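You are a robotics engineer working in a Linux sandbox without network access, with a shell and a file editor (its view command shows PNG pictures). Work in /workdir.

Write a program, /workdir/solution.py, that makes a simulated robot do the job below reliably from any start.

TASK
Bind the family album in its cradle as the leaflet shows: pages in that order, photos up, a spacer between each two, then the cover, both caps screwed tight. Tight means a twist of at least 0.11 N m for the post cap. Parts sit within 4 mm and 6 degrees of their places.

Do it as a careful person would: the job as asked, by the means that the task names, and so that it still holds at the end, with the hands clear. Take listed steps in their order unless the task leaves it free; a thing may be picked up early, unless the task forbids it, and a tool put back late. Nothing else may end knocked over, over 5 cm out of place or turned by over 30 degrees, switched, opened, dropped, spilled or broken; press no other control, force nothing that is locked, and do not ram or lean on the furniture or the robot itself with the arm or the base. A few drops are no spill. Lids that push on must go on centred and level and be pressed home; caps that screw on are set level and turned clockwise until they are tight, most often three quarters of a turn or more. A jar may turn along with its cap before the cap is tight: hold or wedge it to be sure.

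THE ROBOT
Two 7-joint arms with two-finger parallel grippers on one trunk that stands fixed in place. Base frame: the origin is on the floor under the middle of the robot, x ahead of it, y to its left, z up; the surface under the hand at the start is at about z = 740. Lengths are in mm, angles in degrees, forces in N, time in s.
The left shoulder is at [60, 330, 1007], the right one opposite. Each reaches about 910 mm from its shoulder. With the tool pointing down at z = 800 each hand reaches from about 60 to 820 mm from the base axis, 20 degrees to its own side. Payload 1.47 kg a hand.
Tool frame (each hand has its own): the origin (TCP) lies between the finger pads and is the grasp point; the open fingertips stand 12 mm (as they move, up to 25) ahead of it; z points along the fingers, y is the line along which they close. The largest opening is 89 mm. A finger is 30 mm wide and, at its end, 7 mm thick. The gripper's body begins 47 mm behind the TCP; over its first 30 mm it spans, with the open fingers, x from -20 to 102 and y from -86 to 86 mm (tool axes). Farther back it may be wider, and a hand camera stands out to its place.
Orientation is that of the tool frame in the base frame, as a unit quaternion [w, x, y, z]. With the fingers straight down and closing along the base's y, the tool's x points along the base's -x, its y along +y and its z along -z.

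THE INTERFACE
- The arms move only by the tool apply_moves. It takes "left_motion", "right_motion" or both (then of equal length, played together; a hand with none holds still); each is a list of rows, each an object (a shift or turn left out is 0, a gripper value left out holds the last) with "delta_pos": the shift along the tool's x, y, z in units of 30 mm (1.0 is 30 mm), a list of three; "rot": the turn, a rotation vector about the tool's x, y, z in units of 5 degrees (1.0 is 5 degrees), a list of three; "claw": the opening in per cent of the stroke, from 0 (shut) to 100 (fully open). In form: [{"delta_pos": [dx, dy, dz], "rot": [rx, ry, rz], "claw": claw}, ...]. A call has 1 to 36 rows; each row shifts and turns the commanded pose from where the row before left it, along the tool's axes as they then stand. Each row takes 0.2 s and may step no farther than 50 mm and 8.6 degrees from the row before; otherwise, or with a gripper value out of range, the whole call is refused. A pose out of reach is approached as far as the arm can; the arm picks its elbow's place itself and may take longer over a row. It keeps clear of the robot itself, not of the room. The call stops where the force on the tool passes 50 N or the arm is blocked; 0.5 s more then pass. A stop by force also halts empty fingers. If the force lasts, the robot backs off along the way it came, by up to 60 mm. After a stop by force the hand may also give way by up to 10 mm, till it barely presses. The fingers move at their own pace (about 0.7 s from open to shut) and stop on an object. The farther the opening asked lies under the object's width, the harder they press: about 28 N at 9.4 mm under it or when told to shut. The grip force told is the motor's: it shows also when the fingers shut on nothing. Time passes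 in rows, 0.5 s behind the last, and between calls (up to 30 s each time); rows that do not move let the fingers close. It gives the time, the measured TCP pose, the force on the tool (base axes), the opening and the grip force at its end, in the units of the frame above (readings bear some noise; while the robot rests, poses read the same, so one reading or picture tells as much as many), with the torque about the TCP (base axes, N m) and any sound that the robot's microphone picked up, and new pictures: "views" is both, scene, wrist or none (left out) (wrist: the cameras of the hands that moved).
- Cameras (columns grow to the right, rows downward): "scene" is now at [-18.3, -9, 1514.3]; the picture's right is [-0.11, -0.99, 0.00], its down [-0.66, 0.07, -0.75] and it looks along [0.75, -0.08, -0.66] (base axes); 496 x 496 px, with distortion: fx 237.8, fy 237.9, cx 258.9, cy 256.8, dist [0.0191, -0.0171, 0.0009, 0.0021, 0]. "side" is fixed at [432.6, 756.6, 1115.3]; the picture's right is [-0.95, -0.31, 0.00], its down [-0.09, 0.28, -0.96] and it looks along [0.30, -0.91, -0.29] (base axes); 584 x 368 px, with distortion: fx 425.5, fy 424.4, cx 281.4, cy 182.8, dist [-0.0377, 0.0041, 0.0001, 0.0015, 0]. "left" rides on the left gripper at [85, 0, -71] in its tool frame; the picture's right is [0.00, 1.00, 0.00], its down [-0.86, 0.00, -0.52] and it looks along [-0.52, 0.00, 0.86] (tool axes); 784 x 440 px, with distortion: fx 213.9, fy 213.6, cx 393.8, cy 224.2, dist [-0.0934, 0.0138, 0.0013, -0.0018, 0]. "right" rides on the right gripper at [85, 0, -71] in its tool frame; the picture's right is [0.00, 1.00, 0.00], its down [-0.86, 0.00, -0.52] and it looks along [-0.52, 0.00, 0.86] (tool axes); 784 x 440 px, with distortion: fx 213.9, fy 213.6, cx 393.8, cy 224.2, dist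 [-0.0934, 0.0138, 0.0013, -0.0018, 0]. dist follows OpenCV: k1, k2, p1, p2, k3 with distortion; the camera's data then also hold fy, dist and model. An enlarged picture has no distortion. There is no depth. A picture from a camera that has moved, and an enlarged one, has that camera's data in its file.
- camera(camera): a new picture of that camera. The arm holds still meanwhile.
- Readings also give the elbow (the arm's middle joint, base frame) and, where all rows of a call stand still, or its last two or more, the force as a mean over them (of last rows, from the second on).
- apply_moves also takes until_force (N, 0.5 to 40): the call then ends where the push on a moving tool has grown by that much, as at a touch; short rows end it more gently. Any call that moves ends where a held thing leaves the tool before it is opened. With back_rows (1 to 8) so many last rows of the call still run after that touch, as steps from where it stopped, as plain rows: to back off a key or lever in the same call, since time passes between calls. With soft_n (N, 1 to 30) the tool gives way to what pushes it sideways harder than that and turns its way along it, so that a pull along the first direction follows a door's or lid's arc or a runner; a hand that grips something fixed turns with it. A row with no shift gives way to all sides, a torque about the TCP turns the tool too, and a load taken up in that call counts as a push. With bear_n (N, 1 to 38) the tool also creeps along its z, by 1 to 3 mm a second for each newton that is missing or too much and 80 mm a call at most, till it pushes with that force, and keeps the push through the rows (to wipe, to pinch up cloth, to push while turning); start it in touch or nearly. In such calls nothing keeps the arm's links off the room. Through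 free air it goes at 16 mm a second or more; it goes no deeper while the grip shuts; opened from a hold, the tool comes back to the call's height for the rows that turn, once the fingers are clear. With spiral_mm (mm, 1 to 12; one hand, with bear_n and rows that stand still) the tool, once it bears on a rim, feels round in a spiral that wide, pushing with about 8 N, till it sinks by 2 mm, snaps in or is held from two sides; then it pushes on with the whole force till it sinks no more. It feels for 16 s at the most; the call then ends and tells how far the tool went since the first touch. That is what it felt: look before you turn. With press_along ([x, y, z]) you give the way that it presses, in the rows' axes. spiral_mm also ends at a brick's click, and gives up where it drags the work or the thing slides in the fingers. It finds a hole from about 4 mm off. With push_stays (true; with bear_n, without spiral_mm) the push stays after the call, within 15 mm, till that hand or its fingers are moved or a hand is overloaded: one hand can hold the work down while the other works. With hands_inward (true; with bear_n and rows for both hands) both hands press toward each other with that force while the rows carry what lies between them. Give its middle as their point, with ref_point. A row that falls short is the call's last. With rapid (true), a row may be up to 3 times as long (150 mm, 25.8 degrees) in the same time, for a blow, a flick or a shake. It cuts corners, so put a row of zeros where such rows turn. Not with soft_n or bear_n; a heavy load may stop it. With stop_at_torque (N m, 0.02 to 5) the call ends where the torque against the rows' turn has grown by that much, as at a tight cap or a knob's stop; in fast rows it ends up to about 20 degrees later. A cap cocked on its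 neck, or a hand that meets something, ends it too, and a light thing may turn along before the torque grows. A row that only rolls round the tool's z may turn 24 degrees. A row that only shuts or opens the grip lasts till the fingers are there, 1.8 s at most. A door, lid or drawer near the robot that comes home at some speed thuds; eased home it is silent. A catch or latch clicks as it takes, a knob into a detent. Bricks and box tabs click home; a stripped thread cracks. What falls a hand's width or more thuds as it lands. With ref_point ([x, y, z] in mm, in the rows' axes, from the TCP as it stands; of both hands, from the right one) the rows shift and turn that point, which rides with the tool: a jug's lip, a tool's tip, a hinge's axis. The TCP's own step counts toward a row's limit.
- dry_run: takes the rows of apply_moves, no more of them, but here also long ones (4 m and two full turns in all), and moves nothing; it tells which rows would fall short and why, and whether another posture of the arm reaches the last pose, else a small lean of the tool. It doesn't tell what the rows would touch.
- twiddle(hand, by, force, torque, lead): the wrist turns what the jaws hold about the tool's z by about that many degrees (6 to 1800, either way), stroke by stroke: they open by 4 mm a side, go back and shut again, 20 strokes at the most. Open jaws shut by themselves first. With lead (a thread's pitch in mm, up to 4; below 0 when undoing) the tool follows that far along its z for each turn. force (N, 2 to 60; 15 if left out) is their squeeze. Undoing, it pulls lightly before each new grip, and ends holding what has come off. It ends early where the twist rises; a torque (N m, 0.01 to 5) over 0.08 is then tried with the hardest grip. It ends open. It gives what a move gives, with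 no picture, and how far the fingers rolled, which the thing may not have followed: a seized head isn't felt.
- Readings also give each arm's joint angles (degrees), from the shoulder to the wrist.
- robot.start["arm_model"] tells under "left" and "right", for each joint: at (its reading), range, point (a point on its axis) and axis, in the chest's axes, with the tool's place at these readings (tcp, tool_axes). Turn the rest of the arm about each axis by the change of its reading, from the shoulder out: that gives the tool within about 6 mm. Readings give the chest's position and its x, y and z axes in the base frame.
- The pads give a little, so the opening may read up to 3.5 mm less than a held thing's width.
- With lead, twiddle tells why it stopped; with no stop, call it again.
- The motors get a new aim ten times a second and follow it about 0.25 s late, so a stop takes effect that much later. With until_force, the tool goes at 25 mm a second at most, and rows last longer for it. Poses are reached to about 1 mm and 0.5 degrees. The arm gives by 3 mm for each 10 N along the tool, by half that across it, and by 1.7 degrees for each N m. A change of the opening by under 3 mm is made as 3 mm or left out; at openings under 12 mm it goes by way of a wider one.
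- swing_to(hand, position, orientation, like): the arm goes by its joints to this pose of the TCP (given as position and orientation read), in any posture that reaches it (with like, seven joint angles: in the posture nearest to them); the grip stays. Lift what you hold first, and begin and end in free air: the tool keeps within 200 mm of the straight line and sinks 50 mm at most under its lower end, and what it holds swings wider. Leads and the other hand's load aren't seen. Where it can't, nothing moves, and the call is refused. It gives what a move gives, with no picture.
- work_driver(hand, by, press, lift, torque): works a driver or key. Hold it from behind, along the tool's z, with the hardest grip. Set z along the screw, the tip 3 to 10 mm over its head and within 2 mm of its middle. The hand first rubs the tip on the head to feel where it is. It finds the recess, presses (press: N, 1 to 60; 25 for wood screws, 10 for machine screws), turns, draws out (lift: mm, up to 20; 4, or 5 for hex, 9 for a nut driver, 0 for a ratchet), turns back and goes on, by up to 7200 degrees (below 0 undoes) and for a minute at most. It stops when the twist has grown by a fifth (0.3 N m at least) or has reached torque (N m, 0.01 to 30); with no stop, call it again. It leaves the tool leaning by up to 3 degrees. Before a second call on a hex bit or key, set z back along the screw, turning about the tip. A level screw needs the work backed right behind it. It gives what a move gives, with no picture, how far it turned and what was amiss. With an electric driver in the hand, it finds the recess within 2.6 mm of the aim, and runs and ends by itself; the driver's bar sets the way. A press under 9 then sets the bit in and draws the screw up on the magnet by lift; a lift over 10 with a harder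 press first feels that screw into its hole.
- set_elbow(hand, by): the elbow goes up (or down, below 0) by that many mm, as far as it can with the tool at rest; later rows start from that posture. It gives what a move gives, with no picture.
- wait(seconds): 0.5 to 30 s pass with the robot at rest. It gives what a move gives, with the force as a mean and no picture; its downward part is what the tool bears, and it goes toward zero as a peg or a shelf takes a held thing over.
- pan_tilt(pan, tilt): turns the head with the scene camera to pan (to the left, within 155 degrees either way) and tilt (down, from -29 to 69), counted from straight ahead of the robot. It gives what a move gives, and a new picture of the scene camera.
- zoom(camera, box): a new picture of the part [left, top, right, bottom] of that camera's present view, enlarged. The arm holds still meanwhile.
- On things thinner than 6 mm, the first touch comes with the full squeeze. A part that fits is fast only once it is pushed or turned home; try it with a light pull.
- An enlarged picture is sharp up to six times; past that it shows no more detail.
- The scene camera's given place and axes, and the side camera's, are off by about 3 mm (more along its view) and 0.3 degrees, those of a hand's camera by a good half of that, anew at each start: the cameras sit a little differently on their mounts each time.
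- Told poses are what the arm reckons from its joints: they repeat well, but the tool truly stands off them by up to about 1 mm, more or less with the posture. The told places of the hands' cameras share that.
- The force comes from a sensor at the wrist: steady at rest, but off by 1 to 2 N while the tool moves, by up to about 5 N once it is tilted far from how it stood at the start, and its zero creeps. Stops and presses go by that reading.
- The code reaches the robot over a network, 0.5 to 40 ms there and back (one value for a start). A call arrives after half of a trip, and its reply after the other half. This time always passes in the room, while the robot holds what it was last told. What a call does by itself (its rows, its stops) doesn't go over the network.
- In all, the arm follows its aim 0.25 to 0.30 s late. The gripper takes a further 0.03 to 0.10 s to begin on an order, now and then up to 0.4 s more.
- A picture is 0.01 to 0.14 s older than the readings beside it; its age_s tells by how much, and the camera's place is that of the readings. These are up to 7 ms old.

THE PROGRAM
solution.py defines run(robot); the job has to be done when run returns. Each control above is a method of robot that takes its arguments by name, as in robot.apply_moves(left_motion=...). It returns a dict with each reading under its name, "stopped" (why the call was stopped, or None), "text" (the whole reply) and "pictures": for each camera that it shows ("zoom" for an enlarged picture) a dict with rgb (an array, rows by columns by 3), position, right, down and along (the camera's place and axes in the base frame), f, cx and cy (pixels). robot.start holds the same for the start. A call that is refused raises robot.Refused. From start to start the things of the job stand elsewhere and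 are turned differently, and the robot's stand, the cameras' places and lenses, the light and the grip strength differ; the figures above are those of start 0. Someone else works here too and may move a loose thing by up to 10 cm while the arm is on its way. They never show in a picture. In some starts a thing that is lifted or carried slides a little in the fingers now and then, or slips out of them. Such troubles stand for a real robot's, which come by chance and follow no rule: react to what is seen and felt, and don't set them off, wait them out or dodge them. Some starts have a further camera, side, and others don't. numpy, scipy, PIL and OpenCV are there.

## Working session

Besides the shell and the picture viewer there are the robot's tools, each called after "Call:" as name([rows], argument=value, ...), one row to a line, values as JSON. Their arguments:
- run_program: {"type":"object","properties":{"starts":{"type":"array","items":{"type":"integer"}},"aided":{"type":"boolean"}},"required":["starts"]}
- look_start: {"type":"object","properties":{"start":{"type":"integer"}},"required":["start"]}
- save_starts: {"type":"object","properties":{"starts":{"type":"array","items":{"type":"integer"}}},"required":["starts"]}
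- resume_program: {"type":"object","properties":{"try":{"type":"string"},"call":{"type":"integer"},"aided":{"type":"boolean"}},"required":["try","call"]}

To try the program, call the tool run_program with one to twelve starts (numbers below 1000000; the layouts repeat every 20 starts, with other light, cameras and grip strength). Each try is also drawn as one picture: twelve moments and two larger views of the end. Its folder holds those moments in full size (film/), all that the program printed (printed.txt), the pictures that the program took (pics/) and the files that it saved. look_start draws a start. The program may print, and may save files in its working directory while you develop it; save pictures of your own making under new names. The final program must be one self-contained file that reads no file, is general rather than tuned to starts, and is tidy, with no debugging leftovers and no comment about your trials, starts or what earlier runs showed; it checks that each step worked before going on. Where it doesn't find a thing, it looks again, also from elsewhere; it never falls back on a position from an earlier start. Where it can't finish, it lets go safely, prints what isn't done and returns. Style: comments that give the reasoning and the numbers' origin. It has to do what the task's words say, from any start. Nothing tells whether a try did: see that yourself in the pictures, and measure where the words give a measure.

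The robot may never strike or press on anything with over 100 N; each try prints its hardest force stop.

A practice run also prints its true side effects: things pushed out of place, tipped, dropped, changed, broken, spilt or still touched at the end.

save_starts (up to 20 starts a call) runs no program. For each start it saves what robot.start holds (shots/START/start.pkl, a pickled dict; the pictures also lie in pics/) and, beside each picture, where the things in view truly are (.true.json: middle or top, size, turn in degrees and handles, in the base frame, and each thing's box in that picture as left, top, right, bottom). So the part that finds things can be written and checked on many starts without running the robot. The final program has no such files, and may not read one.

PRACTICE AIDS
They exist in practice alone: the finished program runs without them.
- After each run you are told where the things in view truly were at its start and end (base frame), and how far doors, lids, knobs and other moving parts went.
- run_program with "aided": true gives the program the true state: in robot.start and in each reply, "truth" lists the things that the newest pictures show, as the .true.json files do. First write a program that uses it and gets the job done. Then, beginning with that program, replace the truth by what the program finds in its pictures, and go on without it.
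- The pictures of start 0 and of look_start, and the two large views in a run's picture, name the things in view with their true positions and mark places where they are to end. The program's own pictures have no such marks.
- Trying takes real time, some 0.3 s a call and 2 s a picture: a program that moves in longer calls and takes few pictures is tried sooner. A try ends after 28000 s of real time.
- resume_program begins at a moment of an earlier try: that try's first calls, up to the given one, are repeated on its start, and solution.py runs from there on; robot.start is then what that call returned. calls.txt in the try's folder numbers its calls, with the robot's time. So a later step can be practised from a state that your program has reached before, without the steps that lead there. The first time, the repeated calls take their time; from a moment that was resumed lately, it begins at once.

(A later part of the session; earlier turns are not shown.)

```bash
cd /workdir; cat src/c_see.py src/d_things.py src/e_holds.py
```

```text
# ---------------------------------------------------------------- outlines in pictures

class Outline:
    """Points on the rim of a flat face (z = 0), their outward directions, and the
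    thickness of what lies under the face.  `shade` weighs brightness against colour:
    it is low for things whose glints and lit walls would draw false rims."""

    def __init__(self, *parts, thickness=0.0, shade=1.0):
        self.rim, self.out = (np.vstack(column) for column in zip(*parts))
        self.thickness, self.shade = thickness, shade

    def silhouette(self, view, pose):
        """Where a wall faces the camera, its foot stands out instead of the rim."""
        eye = pose.inverse() @ view.pose.p
        facing = ((eye - self.rim) * self.out).sum(1) > 0
        return self.rim - self.thickness * np.outer(facing == (eye[2] > 0), Z)


def edge(start, end, count):
    """A straight rim with the inside on its left."""
    start, end = np.array([*start, 0.0]), np.array([*end, 0.0])
    share = (np.arange(count)[:, None] + 0.5) / count
    return start + share * (end - start), np.tile(np.cross(unit(end - start), Z), (count, 1))


def box(x, y, counts):
    corners = [(-x, -y), (x, -y), (x, y), (-x, y), (-x, -y)]
    return [edge(corners[i], corners[i + 1], counts[i % 2]) for i in range(4)]


def ring(x, y, radius, count):
    """A round rim; a radius below zero makes it a hole's."""
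    out = np.array([level(a) for a in np.arange(count) * 360 / count])
    return np.array([x, y, 0]) + radius * out, out


def spread(most, step):
    count = np.ceil(most / step)
    return np.arange(-count, count + 1) * step


def scan(view, outline, pose, reach, step, turns=(0,), tint=None, plane=np.eye(3), count=1, apart=20):
    """Try an outline at all shifts and turns within a plane.  Gives the best (score, pose)
    pairs; the score, 0 to 1, is the contrast across the rim where the inside has the tint."""
    scale = view.scale(pose.p)
    image = cv2.GaussianBlur(view.tones, (0, 0), max(0.6, 0.3 * step * scale))
    likeness = np.ones(image.shape[:2]) if tint is None else tint(image)
    image = np.dstack([image, likeness]).astype(np.float32)
    lens = np.array([[view.f[0], 0, view.centre[0]], [0, view.f[1], view.centre[1]], [0, 0, 1]])
    half = np.ceil(np.ones(2) * reach / step).astype(int)
    first = -step * plane[:, :2] @ half
    weights = np.array([[outline.shade ** 2, 1.0, 1, 0]])

    def seen(point):
        """The picture at this point of the outline, for every shift."""
        grid = np.column_stack([step * plane[:, :2], point + first - view.pose.p])
        return cv2.warpPerspective(image, lens @ view.pose.R.T @ grid, tuple(2 * half + 1),
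                                   flags=cv2.INTER_LINEAR | cv2.WARP_INVERSE_MAP,
                                   borderMode=cv2.BORDER_REPLICATE)

    scores = np.zeros((len(turns), *(2 * half[::-1] + 1)), np.float32)
    for score, angle in zip(scores, turns):
        turned = pose.turned(plane[:, 2], angle)
        rim, out = turned @ outline.silhouette(view, turned), outline.out @ turned.R.T
        across = unit(np.cross(rim - view.pose.p, np.cross(turned.R[:, 2], out)))
        across *= np.sign((across * out).sum(1, keepdims=True)) * max(step, 1.5 / scale)
        for inner, outer in zip(rim - across, rim + across):
            inside = seen(inner)
            contrast = cv2.transform((inside - seen(outer)) ** 2, weights)
            score += inside[..., 3] * contrast / (contrast + 0.04) / len(rim)
    best, found = scores.max(0), []
    rows, columns = np.indices(best.shape)
    for _ in range(count):
        row, column = np.unravel_index(np.argmax(best), best.shape)
        turned = pose.turned(plane[:, 2], turns[np.argmax(scores[:, row, column])])
        found.append((float(best[row, column]),
                      turned.shifted(first + step * plane[:, :2] @ [column, row])))
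        best[np.hypot(rows - row, columns - column) * step < apart] = 0
    return found


def refine(view, outline, pose, slack, band, tint=None):
    """Pull an outline onto the edges that lie within `band` mm of it.  `slack` tells how
    far it may go along and about its own axes (mm, degrees; 0 fixes).  Gives the pose
    and the share of the rim that has an edge."""
    image = cv2.GaussianBlur(view.tones, (0, 0), 0.8)
    scale = view.scale(pose.p)
    slack, amount = np.array(slack, float), np.zeros(6)

    def placed(amount):
        x = amount * slack
        return pose @ Pose(x[:3], Rotation.from_rotvec(x[3:], degrees=True).as_matrix())

    for window in np.geomspace(max(band * scale, 2), 1.5, 8):
        now = placed(amount)
        rim = outline.silhouette(view, now)
        pixels = view.project(now @ rim)
        along, out = (view.project(now @ (rim + 0.1 * way)) - pixels
                      for way in (np.cross(Z, outline.out), outline.out))
        normal = unit(along[:, ::-1] * [1, -1])
        normal *= np.sign((normal * out).sum(1, keepdims=True))
        offsets = np.arange(-2 * window - 3, 2 * window + 3, 0.25)
        line = (pixels[:, None] + offsets[:, None] * normal[:, None]).astype(np.float32)
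        profile = cv2.remap(image, line, None, cv2.INTER_CUBIC, borderMode=cv2.BORDER_REPLICATE)
        slope = np.linalg.norm((profile[:, 12:-8] - profile[:, 8:-12]) * [outline.shade, 1, 1], axis=2)
        offsets = offsets[10:-10]
        peak = (slope >= np.roll(slope, 1, 1)) & (slope >= np.roll(slope, -1, 1))
        peak[:, [0, -1]] = False
        # Faint edges count little; so do far ones, and those with another colour inside.
        merit = peak * slope / (slope + 0.03) * np.exp(-0.5 * (offsets / window) ** 2)
        likeness = 1 if tint is None else 0.2 + 0.8 * tint(profile[:, :-20])
        best = np.argmax(merit * likeness, axis=1)
        miss, weight = offsets[best], (merit * likeness).max(1) ** 2
        moves = np.column_stack([
            ((view.project(placed(amount + 1e-3 * e) @ rim) - pixels) * normal).sum(1) / 1e-3
            for e in np.eye(6)])
        amount += np.linalg.solve(moves.T @ (weight[:, None] * moves) + np.eye(6),
                                  moves.T @ (weight * miss) - amount)
    return placed(amount), float((merit.max(1) > 0.3).mean())


# ---------------------------------------------------------------- the things

# Heights: the table's is given; the others are measured up from it on the parts.
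TABLE = 740.0
BACK_TOP = TABLE + 48
POST_TIP = TABLE + 75
SHOULDER = POST_TIP - 7      # the 5 mm thread ends on the 6 mm shaft
RACK_TOP = TABLE + 190
FENCE_TOP = TABLE + 50
RAIL_TOP = TABLE + 15
TRAY_FLOOR = TABLE + 5
PAGE, COVER, SPACER, CAP_HEIGHT = 2.0, 3.0, 3.0, 11.0   # thicknesses
SPACER_WIDTH, CAP_WIDTH = 22.0, 20.0
RAILS = np.array([-5.0, 50])                            # across the tray, from its middle
PAIR = np.array([[-40.0, 0, 0], [40, 0, 0]])            # posts, and holes, about their middle

# A sheet's frame: origin in the middle of the photo side, x from the holes to the free
# end, z out of the photos.  Its holes' frame has x along them, like the posts' frame.
SHEET_CORNERS = np.array([[x, y, 0.0] for x in (-90, 90) for y in (-65, 65)])
SHEET_HOLES = Pose([-78, 0, 0], axes(Y, Z))


def sheet_end(depth, count):
    """The free end of a sheet, with so much of both sides."""
    return Outline(edge((90 - depth, -65), (90, -65), count), edge((90, -65), (90, 65), 12),
                   edge((90, 65), (90 - depth, 65), count), thickness=PAGE, shade=0.6)


def holes(count):
    return [ring(x, 0, -4, count) for x in PAIR[:, 0]]


SHEET = Outline(*box(90, 65, (14, 10)), thickness=PAGE)
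HOLES = Outline(*holes(16), thickness=PAGE)
BOUND_END = Outline(*holes(16), edge((65, -30), (65, 12), 6), edge((65, 12), (-65, 12), 12),
                    edge((-65, 12), (-65, -30), 6), thickness=PAGE)
STRIP = Outline(*box(65, 11, (8, 3)), thickness=SPACER)
HOLED_STRIP = Outline(*box(65, 11, (16, 8)), *holes(16), thickness=SPACER)
CAP = Outline(ring(0, 0, CAP_WIDTH / 2, 32), thickness=CAP_HEIGHT - 1)
CAP_FACE = Outline(ring(0, 0, CAP_WIDTH / 2 - 0.9, 32))   # inside the chamfer
BORE = Outline(ring(0, 0, -2.6, 16))
CAP_SIDE = Outline(*box(CAP_HEIGHT / 2, CAP_WIDTH / 2, (5, 10)))   # lying with its axis along x
TRAY = Outline(*box(100, 100, (8, 8)), thickness=15)
LEAFLET = Outline(*box(210, 148.5, (8, 6)))   # an A3 board
FENCE = Outline(edge((74.4, -100), (74.4, 21.4), 8), edge((74.4, 21.4), (-74.4, 21.4), 12),
                edge((-74.4, 21.4), (-74.4, -100), 8))   # the cradle's, about the posts' right place
ENDPAPER = Outline(*box(60.5, 75.6, (8, 10)))   # on the album's back; its middle is 88.4 from the posts


def tinted(colour, brightness, ratios):
    """How like a colour each pixel is, given how far brightness and ratios may stray."""
    spread = np.array([brightness, ratios, ratios])
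    return lambda image: 1 / (1 + (((image - colour) / spread) ** 2).sum(-1) ** 2)


WHITE = tinted((5.45, 0.05, 0.14), 0.8, 0.22)
GREY = tinted((4.7, 0.12, 0.1), 0.9, 0.21)
WOOD = tinted((5.3, 0.17, 0.33), 0.6, 0.22)
BRASS = tinted((4.9, 0.3, 0.95), 2.0, 0.42)


def pale_wood(image):
    """Strong light washes the wood out to white."""
    return np.maximum(WOOD(image), WHITE(image))


def colour_at(view, points):
    pixels = view.project(points).astype(np.float32)[None]
    return np.median(cv2.remap(view.tones, pixels, None, cv2.INTER_LINEAR)[0], axis=0)


def sheet_colour(view, pose):
    """The colour of the margin at the free end, which no photo covers."""
    return colour_at(view, pose @ [[86, y, 0] for y in range(-56, 57, 8)])


def colour_gaps(wanted, seen):
    """Squared differences of all pairs of colours; brightness counts half."""
    return (((np.array(wanted)[:, None] - np.array(seen)) * [0.5, 1, 1]) ** 2).sum(-1)


def brass_only(view, point, size):
    """The view with small brass things white and all else black.  Brass is yellower
    than any page, or else glints; both count from the surroundings' median colour."""
    around = tones(cv2.medianBlur(view.rgb, min(2 * int(size * view.scale(point) / 2) + 1, 201)))
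    lead = view.tones - around
    yellow = lead[..., 2] / np.maximum(0.9 - around[..., 2], 0.3)
    glint = lead[..., 0] / np.clip(5.5 - around[..., 0], 0.25, 0.7)
    share = np.clip((np.maximum(yellow, 0) + np.maximum(glint, 0) - 0.2) / 0.6, 0, 1)
    bare = copy.copy(view)
    bare.tones = share[..., None] * np.float32([0.5, 0, 0])
    return bare


def post_outline(view, spine, posts, lowest):
    """The posts' silhouette, drawn in the plane of their tips: each slice of a post is
    a disc there, shifted toward the camera's foot."""
    eye = spine.inverse() @ view.pose.p
    slices = [(0, 1.7), (0.9, 2.65)] + [(d, 2.65 if d < 7 else 3) for d in np.arange(2, lowest, 0.5)]
    parts = []
    for post in posts:
        toward = unit((eye - post) * [1, 1, 0])
        discs = [((eye + (post - depth * Z - eye) * eye[2] / (eye[2] + depth)) * [1, 1, 0],
                  radius * eye[2] / (eye[2] + depth)) for depth, radius in slices]
        centres, radii = (np.array(column) for column in zip(*discs))
        out = np.array([turn(Z, a) @ -toward for a in np.linspace(-80, 80, 11)])
        outermost = np.argmax(out @ centres.T + radii, axis=1)
        parts.append((centres[outermost] + radii[outermost, None] * out, out))
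        for side in (np.cross(Z, toward), np.cross(toward, Z)):
            down = np.linspace(2, len(slices) - 1, 4).astype(int)
            parts.append((centres[down] + radii[down, None] * side, np.tile(side, (4, 1))))
    return Outline(*parts)


def standing(x, y, lean=3):
    """A sheet in the rack, holes down, facing the robot and leaning back."""
    return Pose([x, y, RACK_TOP - 90], turn(Y, lean) @ axes(Z, -X))


def read_leaflet(view, pose):
    """The colours of the pages in the order of the steps, then the cover's.

    The steps fill a grid of panels, 101.5 by 86 mm; 2, 4, 6 and 8 each show a page.
    Its bare margin beside the holes runs from (-70, 85) to (-79, 64) in panel 2."""
    margin = np.linspace([-70, 85, 0], [-79, 64, 0], 9)
    margin = np.vstack([margin + dx * X for dx in (-2, 0, 2)])
    pages = [margin + [203 * column, -86 * row, 0] for row in (0, 1) for column in (0, 1)]
    cover = np.linspace([125, -85, 0], [175, -85, 0], 9)   # in the last panel, from above
    return [colour_at(view, pose @ points) for points in pages + [cover]]


def find_posts(view, guess, reach, stack_top, posts=PAIR):
    """The posts' frame (at their tips, x from the near to the far one), or None.
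    A single post tells neither the turn nor the depth."""
    view, visible = brass_only(view, guess.p, 18), min(POST_TIP - stack_top, 12)
    both = len(posts) - 1
    for reach, step, turns in ((reach, 1.2, both * reach / 3), (2, 0.5, both * 1.5)):
        score, guess = scan(view, post_outline(view, guess, posts, visible), guess, reach, step,
                            spread(turns, step), lambda image: 2 * image[..., 0])[0]
    pose, share = refine(view, post_outline(view, guess, posts, visible), guess,
                         (2, 2, 2 * both, 0, 0, 2 * both), 0.8)
    DBG(score, share, pose)
    return pose if score > 0.28 and share > 0.6 else None


def locate(view, outline, guess, reach, turns, step, slack, tint=None, plane=np.eye(3), least=0.5):
    """The pose of a thing within `reach` mm and `turns` degrees of a guess, or None."""
    size = np.linalg.norm(outline.rim, axis=1).max()
    score, pose = scan(view, outline, guess, reach, step, spread(turns, np.degrees(step / size)),
                       tint, plane)[0]
    pose, share = refine(view, outline, pose, slack, 1.5 * step, tint)
    DBG(_sys._getframe(1).f_code.co_name, score, share, pose, 'moved', guess.inverse() @ pose)
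    return pose if score > least and share > 0.6 else None


# ---------------------------------------------------------------- holds

LAY_TILT = 9   # free end up, so that the lower finger (12.5 thick) clears the stack

# The left hand holds a sheet by its near edge, on the bare part beside the small photo.
# Its tip lies deep enough for the sheet to balance on that finger and on its bound end.
SIDE_GRIP = Pose([45, -31, 0], turn(Z, -12) @ axes(-X, Y)).backed(TIP)
CARRY_HEIGHT = RACK_TOP + 35   # clears the other sheets even if this one slides a little
HANDOVER = Pose([520, -40, TABLE + 295], axes(Z, Y))   # upright between the arms, holes down


def top_grip(slant):
    """The right hand's hold on a sheet's free end: 22 mm deep, beside the photos."""
    return Pose([68 + slant ** 2 / 125, -25, 0], turn(Z, -slant) @ axes(Y, -X)).backed(TIP)


def lifted(tool, grip, z, way=Z):
    """The tool pose moved till the held sheet's lowest corner is at this height."""
    lowest = (tool @ grip.inverse() @ SHEET_CORNERS)[:, 2].min()
    return tool.shifted((z - lowest) / way[2] * way)


def plan_draw(hand, sheet):
    """How to draw a sheet: the hold, and the tool's poses at the grip, out of the slot
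    and over the rack.  The sheet is first stood nearly upright, so that it would fall
    back into its slot.  Where the arm is too short to lift it straight up, the hold
    slants, the sheet is tipped forward, and it turns in its plane as it rises."""
    lean = np.degrees(np.arcsin(sheet.R[2, 2]))
    plans = []
    for tip, slant in itertools.product((0, 1.5, 3, 4), (0, 12, -12, 25, -25)):
        grip = top_grip(slant)
        tipped = sheet.turned(sheet.R[:, 1], min(2 - tip - lean, 0), sheet @ [-90, 0, 0])
        up, across, normal = tipped.R.T
        hold = tipped @ grip
        for lift, swing, shift in itertools.product(
                (45, 34), (0, 30, -30, 60, -60, 80, -80), (0, 50, -50, 100, -100)):
            free = hold.shifted(lift * up)   # the slots are 26 deep
            out = lifted(free.turned(normal, -swing).shifted(shift * across), grip, CARRY_HEIGHT, up)
            path = [free.toward(out, share) for share in np.linspace(0, 1, 7)]
            dips = any(lifted(pose, grip, TABLE + 7 + lift).p[2] > pose.p[2] for pose in path)
            if dips or abs(slant + swing) > 95:
                continue
            strain = max(hand.stretch(pose) for pose in path + [hold, HANDOVER @ grip]) - EASY_STRETCH + 8
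            cost = (3 * max(strain, 0) + tip ** 2 + abs(slant) / 3 + abs(swing) / 8
                    + abs(shift) / 25 - lift / 2)
            plans.append((cost, grip, hold, free, out))
    return min(plans, key=lambda plan: plan[0])[1:]


def overhead(hand, point, height):
    """The tool pose from which its camera looks straight down on a point."""
    R = downward(hand.azimuth(point), 31)
    return Pose(point + height * Z - R @ LENS, R)


def pinch(point, camera_heading, lean, ahead=0):
    """Fingers down with their lowest corner at the point's height, and the middle of
    their 32 mm wide ends `ahead` of it."""
    middle = point + ahead * level(camera_heading) + 15 * abs(np.sin(np.radians(lean))) * Z
    return Pose(middle, downward(camera_heading, lean)).backed(TIP)


def rods(pose, radius, *lines):
    """Obstacles for the fingers: level lines (x, y, x, y in a pose's frame), so thick."""
    return [(*(pose @ [[x0, y0, 0], [x1, y1, 0]])[:, :2], radius) for x0, y0, x1, y1 in lines]


def room(tool, width, held, obstacles):
    """How far the fingers' ends (32 by 7) stay from obstacles as they shut on a part."""
    ends = (tool @ [[x, side * y, TIP] for x in range(-16, 17, 4) for side in (-1, 1)
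                    for y in np.linspace(held / 2, width / 2 + 7, 5)])[:, :2]
    gaps = []
    for a, b, radius in obstacles:
        share = np.clip((ends - a) @ (b - a) / ((b - a) @ (b - a) + 1e-6), 0, 1)
        gaps.append(np.linalg.norm(ends - a - np.outer(share, b - a), axis=1).min() - radius)
    return min(gaps)


def upright(pose, z):
    return Pose([*pose.p[:2], z], turn(Z, heading(pose.R[:, 0])))


class Sheet:
    """A page or the cover."""

    def __init__(self, name, colour, thickness):
        self.name, self.colour, self.thickness = name, colour, thickness
        self.shades = [tinted(colour, 0.8, 0.27),
                       tinted([min(colour[0] + 0.4, 5.5), *(0.4 * colour[1:])], 0.5, 0.2)]
        self.pose = None   # in the rack

    def tint(self, image):
        """Its colour on the leaflet, or that colour washed out by strong light."""
        return np.maximum(*(shade(image) for shade in self.shades))
```

```bash
cd /workdir; cat src/f_job.py
```

```text
# ---------------------------------------------------------------- the job

class Job:
    def __init__(self, robot):
        self.cell = Cell(robot)
        self.left, self.right = self.cell.left, self.cell.right
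        self.sheets = []          # those still to come
        self.top = None           # the last one laid
        self.stack_top = BACK_TOP
        self.spine = None         # the posts' frame, as last seen
        self.tray = None
        self.vacant = None        # a place on its rails from which a spacer was taken
        self.capped = []          # the posts that bear a tight cap
        self.riding = 0           # the album's side that stands too high: -1 near, 1 far
        self.again = 0            # how often the present step has gone wrong
        self.let_go = False       # whether its part has been left on the posts

    # ------------------------------------------------------------ trouble

    def attempt(self, name, step):
        """Do a step, afresh after each trouble; tells whether it is done."""
        self.let_go = False
        for self.again in range(8):
            try:
                step()
                return True
            except (Trouble, ValueError, cv2.error) as why:
                print(f"{name}: {why}")
                DBG('TROUBLE', name, why)
            self.clear(keep_sheet=True)
        return False

    def clear(self, keep_sheet=False):
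        """Put back what the hands hold, and take them out of the way.  A sheet that has
        got as far as the handover is kept as long as there is hope."""
        for hand in sorted((self.left, self.right), key=lambda hand: hand.holds):
            try:
                if keep_sheet and hand.holds and (self.sheet_offered or self.sheet_passed):
                    continue
                if hand.holds:
                    hand.put_back()
                if not self.parked(hand):
                    hand.load = None
                    hand.grip(hand.width + 8)
                    hand.move(hand.aim.backed(70), speed=80)
            except Trouble as why:
                print(why)
            try:
                self.park(hand)
            except Trouble as why:
                print(why)

    @property
    def sheet_offered(self):
        return self.right.holds and (self.right.pose @ self.right.load).gap(HANDOVER)[0] < 15

    @property
    def sheet_passed(self):
        return self.left.holds and self.left.width < 10

    def check_hold(self, hand, width, name):
        # The pads give, so the opening may read less than a thick thing's width.
        if not max(width / 2, width - 4) < hand.width < width + 4:
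            raise Trouble(f"{name} is not in the {hand.name} hand")

    # ------------------------------------------------------------ finding

    def rest(self, hand):
        """Out to the side, an arm is in the way of neither the other nor the head.
        A swing does not tip a load, so the left hand stays level with a sheet."""
        if hand is self.left and self.sheet_passed:
            return Pose([430, 560, TABLE + 380], turn(Z, 50) @ (HANDOVER @ SIDE_GRIP).R)
        return Pose([330, -480 * hand.side, TABLE + 360], downward(0))

    def parked(self, hand):
        return hand.aim.gap(self.rest(hand))[0] < 5

    def park(self, hand):
        if not self.parked(hand):
            hand.rise(TABLE + 320 + 60 * hand.holds)
            hand.swing(self.rest(hand))

    def overviews(self):
        """Pictures of the whole table, each from another place."""
        table = [[400, -520, TABLE], [400, 540, TABLE],
                 [1100, -400, TABLE + 270], [1100, 400, TABLE + 270]]
        self.park(self.right)
        self.park(self.left)
        for aside in (0, 200):
            self.cell.turn_head(np.array([650, aside, TABLE + 60]))
            yield self.cell.look("scene", table, aside)
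        for hand in (self.right, self.left):
            if not hand.holds:
                hand.swing(Pose([400, -150 * hand.side, TABLE + 400], downward(0, 55)))
                yield self.cell.look(hand.name, table, 0)
                self.park(hand)

    def seek(self, what, finder):
        for view in self.overviews():
            found = finder(view)
            if found is not None:
                self.park(self.right)
                self.park(self.left)
                return found
        raise Trouble(f"{what} cannot be seen")

    def see_leaflet(self, view):
        guess = Pose([900, 0, TABLE + 131], turn(Y, 30) @ axes(-Y, -X))   # it leans back by 30 degrees
        score, pose = scan(view, LEAFLET, guess, 320, 8, spread(36, 3), WHITE)[0]
        view = self.cell.look(view.camera, pose @ LEAFLET.rim, 30)
        pose, share = refine(view, LEAFLET, pose, (8, 8, 8, 2, 1, 3), 10)
        colours = read_leaflet(view, pose)
        DBG(score, share, np.array(colours).ravel())
        # Above this brightness a colour is clipped; another camera may show it better.
        clipped = max(colour[0] for colour in colours) > 5.35 + 0.1 * self.again
        return colours if score > 0.65 and share > 0.6 and not clipped else None

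    def see_rack(self, view):
        """The clearest sheet gives the rack's line, along which the others stand.  They are
        matched to the leaflet all at once: a cast of the light then cancels out."""
        def tint(image):
            return np.max([sheet.tint(image) for sheet in self.sheets], axis=0)

        outline = sheet_end(28, 4)
        _, first = scan(view, outline, standing(580, -280), 280, 4, spread(40, 4), tint)[0]
        line = turn(Z, heading(first.R[:, 1]) - 90)
        view = self.cell.look(view.camera, [first @ [90, 0, 0] + x * line[:, 0] for x in (-150, 150)], 90)
        # A photo's edge may outscore a dark sheet, so some spare outlines take part.
        scores, poses = zip(*scan(view, outline, first, (200, 14), 2, spread(4, 2), tint, line,
                                  len(self.sheets) + 3, 24))
        gaps = colour_gaps([sheet.colour for sheet in self.sheets], [sheet_colour(view, pose) for pose in poses])
        matches = linear_sum_assignment(gaps - scores)[1]
        DBG([(round(scores[i], 2), round(gaps[k, i], 2)) for k, i in enumerate(matches)])
        if min(scores[i] for i in matches) < 0.45:
            return None
        for sheet, i in zip(self.sheets, matches):
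            sheet.pose = poses[i]
        return True

    def see_tray(self, view):
        anywhere = Pose([620, 200, RAIL_TOP])
        score, tray = scan(view, TRAY, anywhere, 320, 5, spread(45, 3), pale_wood)[0]
        DBG(score, tray)
        return tray if score > 0.5 else None

    def see_album(self, view, guess, reach, turns, step, least):
        """The posts' frame, from the topmost sheet or else from the endpaper."""
        outline, tint, to_posts = ENDPAPER, WHITE, Pose([0, 88.4, 0])
        if self.top is not None:
            outline, tint, to_posts = SHEET, self.top.tint, SHEET_HOLES
        guess = guess.at_height(self.stack_top) @ to_posts.inverse()
        found = locate(view, outline, guess, reach, turns, step, (5, 5, 0, 0, 0, 4), tint, least=least)
        return None if found is None else (found @ to_posts).at_height(POST_TIP)

    def find_album(self):
        anywhere = Pose([620, 90, 0])
        self.spine = self.seek("the album", lambda view: self.see_album(view, anywhere, 300, 30, 4, 0.55))

    def view_album(self):
        """Look down on the album with the right hand, and seek it if it is gone."""
        hand = self.right
        self.park(self.left)
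        for _ in range(2):
            hand.rise(TABLE + 200)
            hand.move(overhead(hand, self.spine @ [0, -55, -7], 210 + 10 * self.again), width=STROKE)
            view = self.cell.look("right", self.spine @ SHEET_HOLES.inverse() @ SHEET_CORNERS, 45)
            spine = self.see_album(view, self.spine, 20, 4, 2, 0.3)
            if spine is not None:
                self.spine = spine
                return view
            self.find_album()
        raise Trouble("the album cannot be seen from above")

    def see_posts(self, camera, reach, posts=PAIR):
        view = self.cell.look(camera, self.spine @ posts, reach + 8)
        spine = find_posts(view, self.spine.at_height(POST_TIP), reach, self.stack_top, posts)
        if spine is None:
            raise Trouble("the posts are not where they were")
        self.spine = spine

    def calibrate(self, hand):
        """A hand's camera sits up to 4 mm off its told place.  Seen at three rolls of
        the wrist, the endpaper seems to circle by that error; its height gives the rest."""
        paper = self.spine.at_height(BACK_TOP) @ Pose([0, -88.4, 0])

        def pose(lean, roll=0):
            return Pose(paper.p, downward(hand.azimuth(paper.p), lean) @ turn(Z, roll)).backed(65)

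        lean = hand.least_lean(pose)
        hand.move(pose(lean).at_height(TABLE + 280).shifted([-80, 0, 0]), width=STROKE)
        rows, seen = [[0, 0, 10, 0, 0, 0]], [[10 * BACK_TOP]]
        for roll in (0, 75, -75):
            hand.move(pose(lean, roll))
            view = self.cell.look(hand.name, paper @ ENDPAPER.rim, 20)
            found = locate(view, ENDPAPER, paper, 21, 2, 3, (5, 5, 5, 0, 0, 3), WHITE, least=0.4)
            if found is None:
                raise Trouble("the album has moved")
            rows.append(np.hstack([np.eye(3), -hand.pose.R]))
            seen.append(found.p)
        solution, misfit = np.linalg.lstsq(np.vstack(rows), np.concatenate(seen), rcond=None)[:2]
        DBG(solution, misfit)
        if misfit[0] > 4:
            raise Trouble("the album has moved")
        hand.mount_error += solution[3:]
        hand.move(pose(lean))
        self.park(hand)
        self.spine = upright(Pose(solution[:3], found.R), POST_TIP) @ Pose([0, 88.4, 0])

    def get_ready(self):
        colours = self.seek("the leaflet", self.see_leaflet)
        self.sheets = [Sheet(f"page {i + 1}", colour, PAGE) for i, colour in enumerate(colours[:4])]
        self.sheets.append(Sheet("the cover", colours[4], COVER))
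        self.tray = self.seek("the tray", self.see_tray)
        self.find_album()
        self.calibrate(self.left)
        self.calibrate(self.right)

    def check_stack(self, hand, outline, thickness, tint):
        """A sheet or spacer has to lie flat on the stack: only with both posts through
        its holes can it lie that low.  If so, it counts to the stack."""
        guess = self.spine.at_height(self.stack_top + thickness)
        view = self.cell.look(hand.name, guess @ outline.rim, 32)
        found = locate(view, outline, guess, (10, 28), 3, 1, (2, 2, 4, 0, 2, 2), tint, least=0.35)
        if found is None or np.abs((found @ PAIR)[:, 2] - guess.p[2]).max() > 4:
            raise Trouble("it does not lie on the posts")
        self.stack_top += thickness
        self.spine = upright(found, POST_TIP)

    # ------------------------------------------------------------ sheets

    def add_sheet(self):
        sheet, hand = self.sheets[0], self.right
        if self.let_go:
            hand.move(overhead(hand, self.spine.p, 210 + 15 * self.again), width=STROKE)
        else:
            if self.sheet_passed:
                self.view_album()
                self.park(hand)
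                self.left.swing(HANDOVER @ SHEET_HOLES @ self.left.load.inverse())
            else:
                if not self.sheet_offered:
                    self.draw_sheet(sheet)
                self.pass_sheet(sheet)
            self.lay_sheet(sheet)
        self.check_stack(hand, BOUND_END, sheet.thickness, sheet.tint)
        self.top = self.sheets.pop(0)
        hand.rise(TABLE + 300)

    def draw_sheet(self, sheet):
        """Take a sheet out of the rack with the right hand."""
        hand = self.right
        if sheet.pose is None:
            self.seek(sheet.name, self.see_rack)
        grip = plan_draw(hand, sheet.pose)[0]
        # From 35 mm before the sheet the camera sees its face, and so its lean.
        lookout = (sheet.pose @ grip).shifted(75 * Z + 35 * sheet.pose.R[:, 2]).turned(sheet.pose.R[:, 1], -15)
        self.park(self.left)
        self.park(hand)
        hand.swing(lookout.shifted([-50, 0, 50]))
        hand.move(lookout, width=18)
        view = self.cell.look("right", sheet.pose @ SHEET_CORNERS, 35)
        nearby = [other.colour for other in self.sheets if other.pose.gap(sheet.pose)[0] < 105]
        guess, sheet.pose = sheet.pose, None
        score, guess = scan(view, sheet_end(60, 5), guess, 20, 1.5, spread(4, 1), sheet.tint)[0]
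        pose, share = refine(view, sheet_end(130, 12), guess, (1.5, 4, 6, 3, 4, 0), 3)
        gaps = colour_gaps(nearby, [sheet_colour(view, pose)])
        DBG(score, share, pose @ [90, 0, 0], np.degrees(np.arcsin(pose.R[2, 2])), gaps.ravel(), sheet.name)
        # Should the rack have been shifted, this would be a neighbour, whose colour fits
        # better by 0.06 or more; the cameras' own differences make up to 0.02.
        if score < 0.35 or share < 0.6 or gaps[0] > gaps.min() + 0.02 + 0.004 * self.again:
            raise Trouble("it is not where it was seen")
        sheet.pose = pose = pose.shifted((RACK_TOP - (pose @ [90, 0, 0])[2]) * Z)
        pose = pose.backed(sheet.thickness / 2)
        grip, hold, free, out = plan_draw(hand, pose)
        # The sheets lean back, so the gap behind may be the narrower: keep 2 mm forward.
        astride = Pose((pose @ grip).p + 2 * pose.R[:, 2], hold.R)
        hand.move(astride.shifted(34 * pose.R[:, 0]), speed=100)
        if hand.move(astride, until_force=5):
            raise Trouble("the fingers met something beside it")
        hand.move(hold, speed=30, width=8)
        hand.grip(0)
        self.check_hold(hand, sheet.thickness, "it")
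        hand.load, hand.way_back = grip.inverse(), [hold]
        # Draw it in before turning it, which takes reach.
        near = Pose([440, -230, out.p[2]], out.R)
        path = [lifted(near.toward(HANDOVER @ grip, share), grip, CARRY_HEIGHT - 20 * share ** 2)
                for share in np.linspace(0, 1, 11)]
        hand.carry(free, speed=50)
        hand.carry(out, speed=100, spin=30)
        hand.raise_elbow()
        hand.carry(*path)
        self.check_hold(hand, sheet.thickness, "it")

    def pass_sheet(self, sheet):
        """From the right hand to the left, whose camera first sees how it hangs."""
        left, right = self.left, self.right
        right.raise_elbow()
        guess = right.pose @ right.load
        for back, aside in ((75, 160), (100, 120), (50, 200)):
            left.swing((guess @ SIDE_GRIP).backed(back).shifted(aside * Y))
            view = self.cell.look("left", guess @ SHEET_CORNERS, 40)
            pose = locate(view, SHEET, guess, 36, 20, 3, (5, 5, 1, 0, 0, 4), sheet.tint, guess.R, 0.27)
            if pose is not None:
                break
        else:
            raise Trouble("it cannot be seen in the right hand")
        take = pose.backed(sheet.thickness / 2) @ SIDE_GRIP
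        # The upper arm passes the upright here, where rows may spin the shoulder to its end.
        left.swing(take.backed(75))
        left.grip(30)
        left.move(take, speed=80)
        left.grip(0)
        self.check_hold(left, sheet.thickness, "it")
        left.load, right.load = left.pose.inverse() @ pose @ SHEET_HOLES, None
        # Should all else fail, it can be left lying on top of the posts.
        left.way_back = [self.over_posts(sheet, z) for z in (POST_TIP, TABLE + 250)]
        right.grip(30)
        right.move(right.aim.backed(40), right.aim.backed(40).shifted([-40, -170, -30]))

    def over_posts(self, sheet, z, aside=0):
        """The left hand's pose with the sheet's underside this high at the holes."""
        place = self.spine.at_height(z + sheet.thickness) @ Pose([0, aside, 0], turn(X, -LAY_TILT))
        return place @ self.left.load.inverse()

    def see_holes(self, sheet):
        """How the sheet lies in the left hand; the wider search is for one that has slid."""
        guess = self.left.pose @ self.left.load
        for reach, turns in ((8, 4), (45, 20)):
            view = self.cell.look("right", guess @ PAIR, reach + 22)
            found = locate(view, BOUND_END, guess, reach, turns, 1.5, (3, 3, 3, 0, 0, 3),
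                           sheet.tint, guess.R, 0.3)
            if found is not None:
                found, share = refine(view, HOLES, found, (1, 1, 2, 0, 0, 1), 1)
                DBG(share, guess.inverse() @ found)
                if share > 0.7:
                    self.left.load = self.left.pose.inverse() @ found
                    return
        raise Trouble("its holes cannot be seen")

    def line_up(self, place, see):
        """Bring the holes of what the left hand holds over the posts, look and correct.
        Holes of 8 mm take the posts' 3.4 mm tips from 2.3 mm off."""
        hand = self.left
        for _ in range(4):
            hand.move(place(POST_TIP + 11), place(POST_TIP + 4.5), speed=60)
            see()
            off = np.abs(hand.pose @ hand.load @ PAIR - self.spine @ PAIR)[:, :2].max()
            DBG(off)
            if off < 0.85:
                break
        if off > 1.5:
            raise Trouble("it does not stay over the posts")

    def lay_sheet(self, sheet):
        left, right = self.left, self.right
        beside = self.over_posts(sheet, POST_TIP + 25, -38)
        left.move(beside.at_height(TABLE + 270))
        left.move(beside)
        lookout = overhead(right, self.spine @ [0, -5, 0], 210)
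        right.move(lookout.shifted(60 * Z), lookout, width=STROKE)
        self.see_posts("right", 15)
        left.move(self.over_posts(sheet, POST_TIP + 16), speed=80)
        self.see_holes(sheet)
        self.line_up(lambda z: self.over_posts(sheet, z), lambda: self.see_holes(sheet))
        free = left.read("ft_torque")
        left.move(self.over_posts(sheet, max(self.stack_top + 3.5, BACK_TOP + 9)), speed=15)
        DBG(left.read("ft_torque") - free)
        # Caught on a post's tip, the sheet twists the hand with some 0.4 N m.
        if (left.read("ft_torque") - free) @ self.spine.R[:, 0] > 0.25:
            raise Trouble("it does not go over the posts")
        bound, left.load, self.let_go = left.pose @ left.load, None, True
        left.grip(sheet.thickness + 5)
        # Slide out under the free end: drawn back, the finger would let the sheet tip off a post.
        out = left.aim.shifted(-76 * bound.R[:, 1]).turned(bound.R[:, 0], 2, bound.p)
        left.move(out, speed=100)
        left.move(out.backed(70), out.backed(70).shifted([0, 60, 120]))

    def nudge(self, hand, start, end, facing):
        """Push the album with the sides of the open fingers, 16 mm from their middle."""
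        def beside(point, lean):
            return pinch(point - 16 * unit(end - start), facing, lean)

        lean = hand.least_lean(lambda lean: beside(start, lean))
        hand.move(beside(start, lean).shifted(45 * Z), width=70)
        if hand.move(beside(start, lean), until_force=4):
            raise Trouble("the fingers met something beside the album")
        hand.move(beside(end, lean), speed=10, until_force=3)
        hand.move(beside(start, lean), beside(start, lean).shifted(45 * Z), speed=80)

    def square_up(self):
        """The finger drags the loose album a little with each sheet: push it home again."""
        for pushes in range(4):
            view = self.view_album()
            guess = self.spine.at_height(FENCE_TOP) @ Pose([0, 15, 0])
            home = locate(view, FENCE, guess, (6, 22), 3, 2, (3, 3, 0, 0, 0, 3), pale_wood, least=0.35)
            if home is None:
                raise Trouble("the cradle cannot be seen")
            creep = (home.inverse() @ self.spine.p)[1]
            DBG(home.inverse() @ self.spine)
            if creep > -1.5 - 0.3 * pushes:
                return
            # The sheets' free ends lie 168 mm from the posts.
            self.nudge(self.right, *(home @ [[0, y - 168, -1] for y in (creep - 8, 1.5)]), heading(home.R[:, 1]))
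        raise Trouble("the album does not go home in its cradle")

    def push_off_fence(self, side):
        """One side of the album rides on the cradle's fence: push it in, just over the fence."""
        self.view_album()
        self.park(self.right)
        path = self.spine.at_height(FENCE_TOP + 2) @ [[side * (65 + x), -40, 0] for x in (14, -7)]
        self.left.move(overhead(self.left, self.spine.p, 260))
        self.nudge(self.left, *path, heading(self.spine.R[:, 0]))
```

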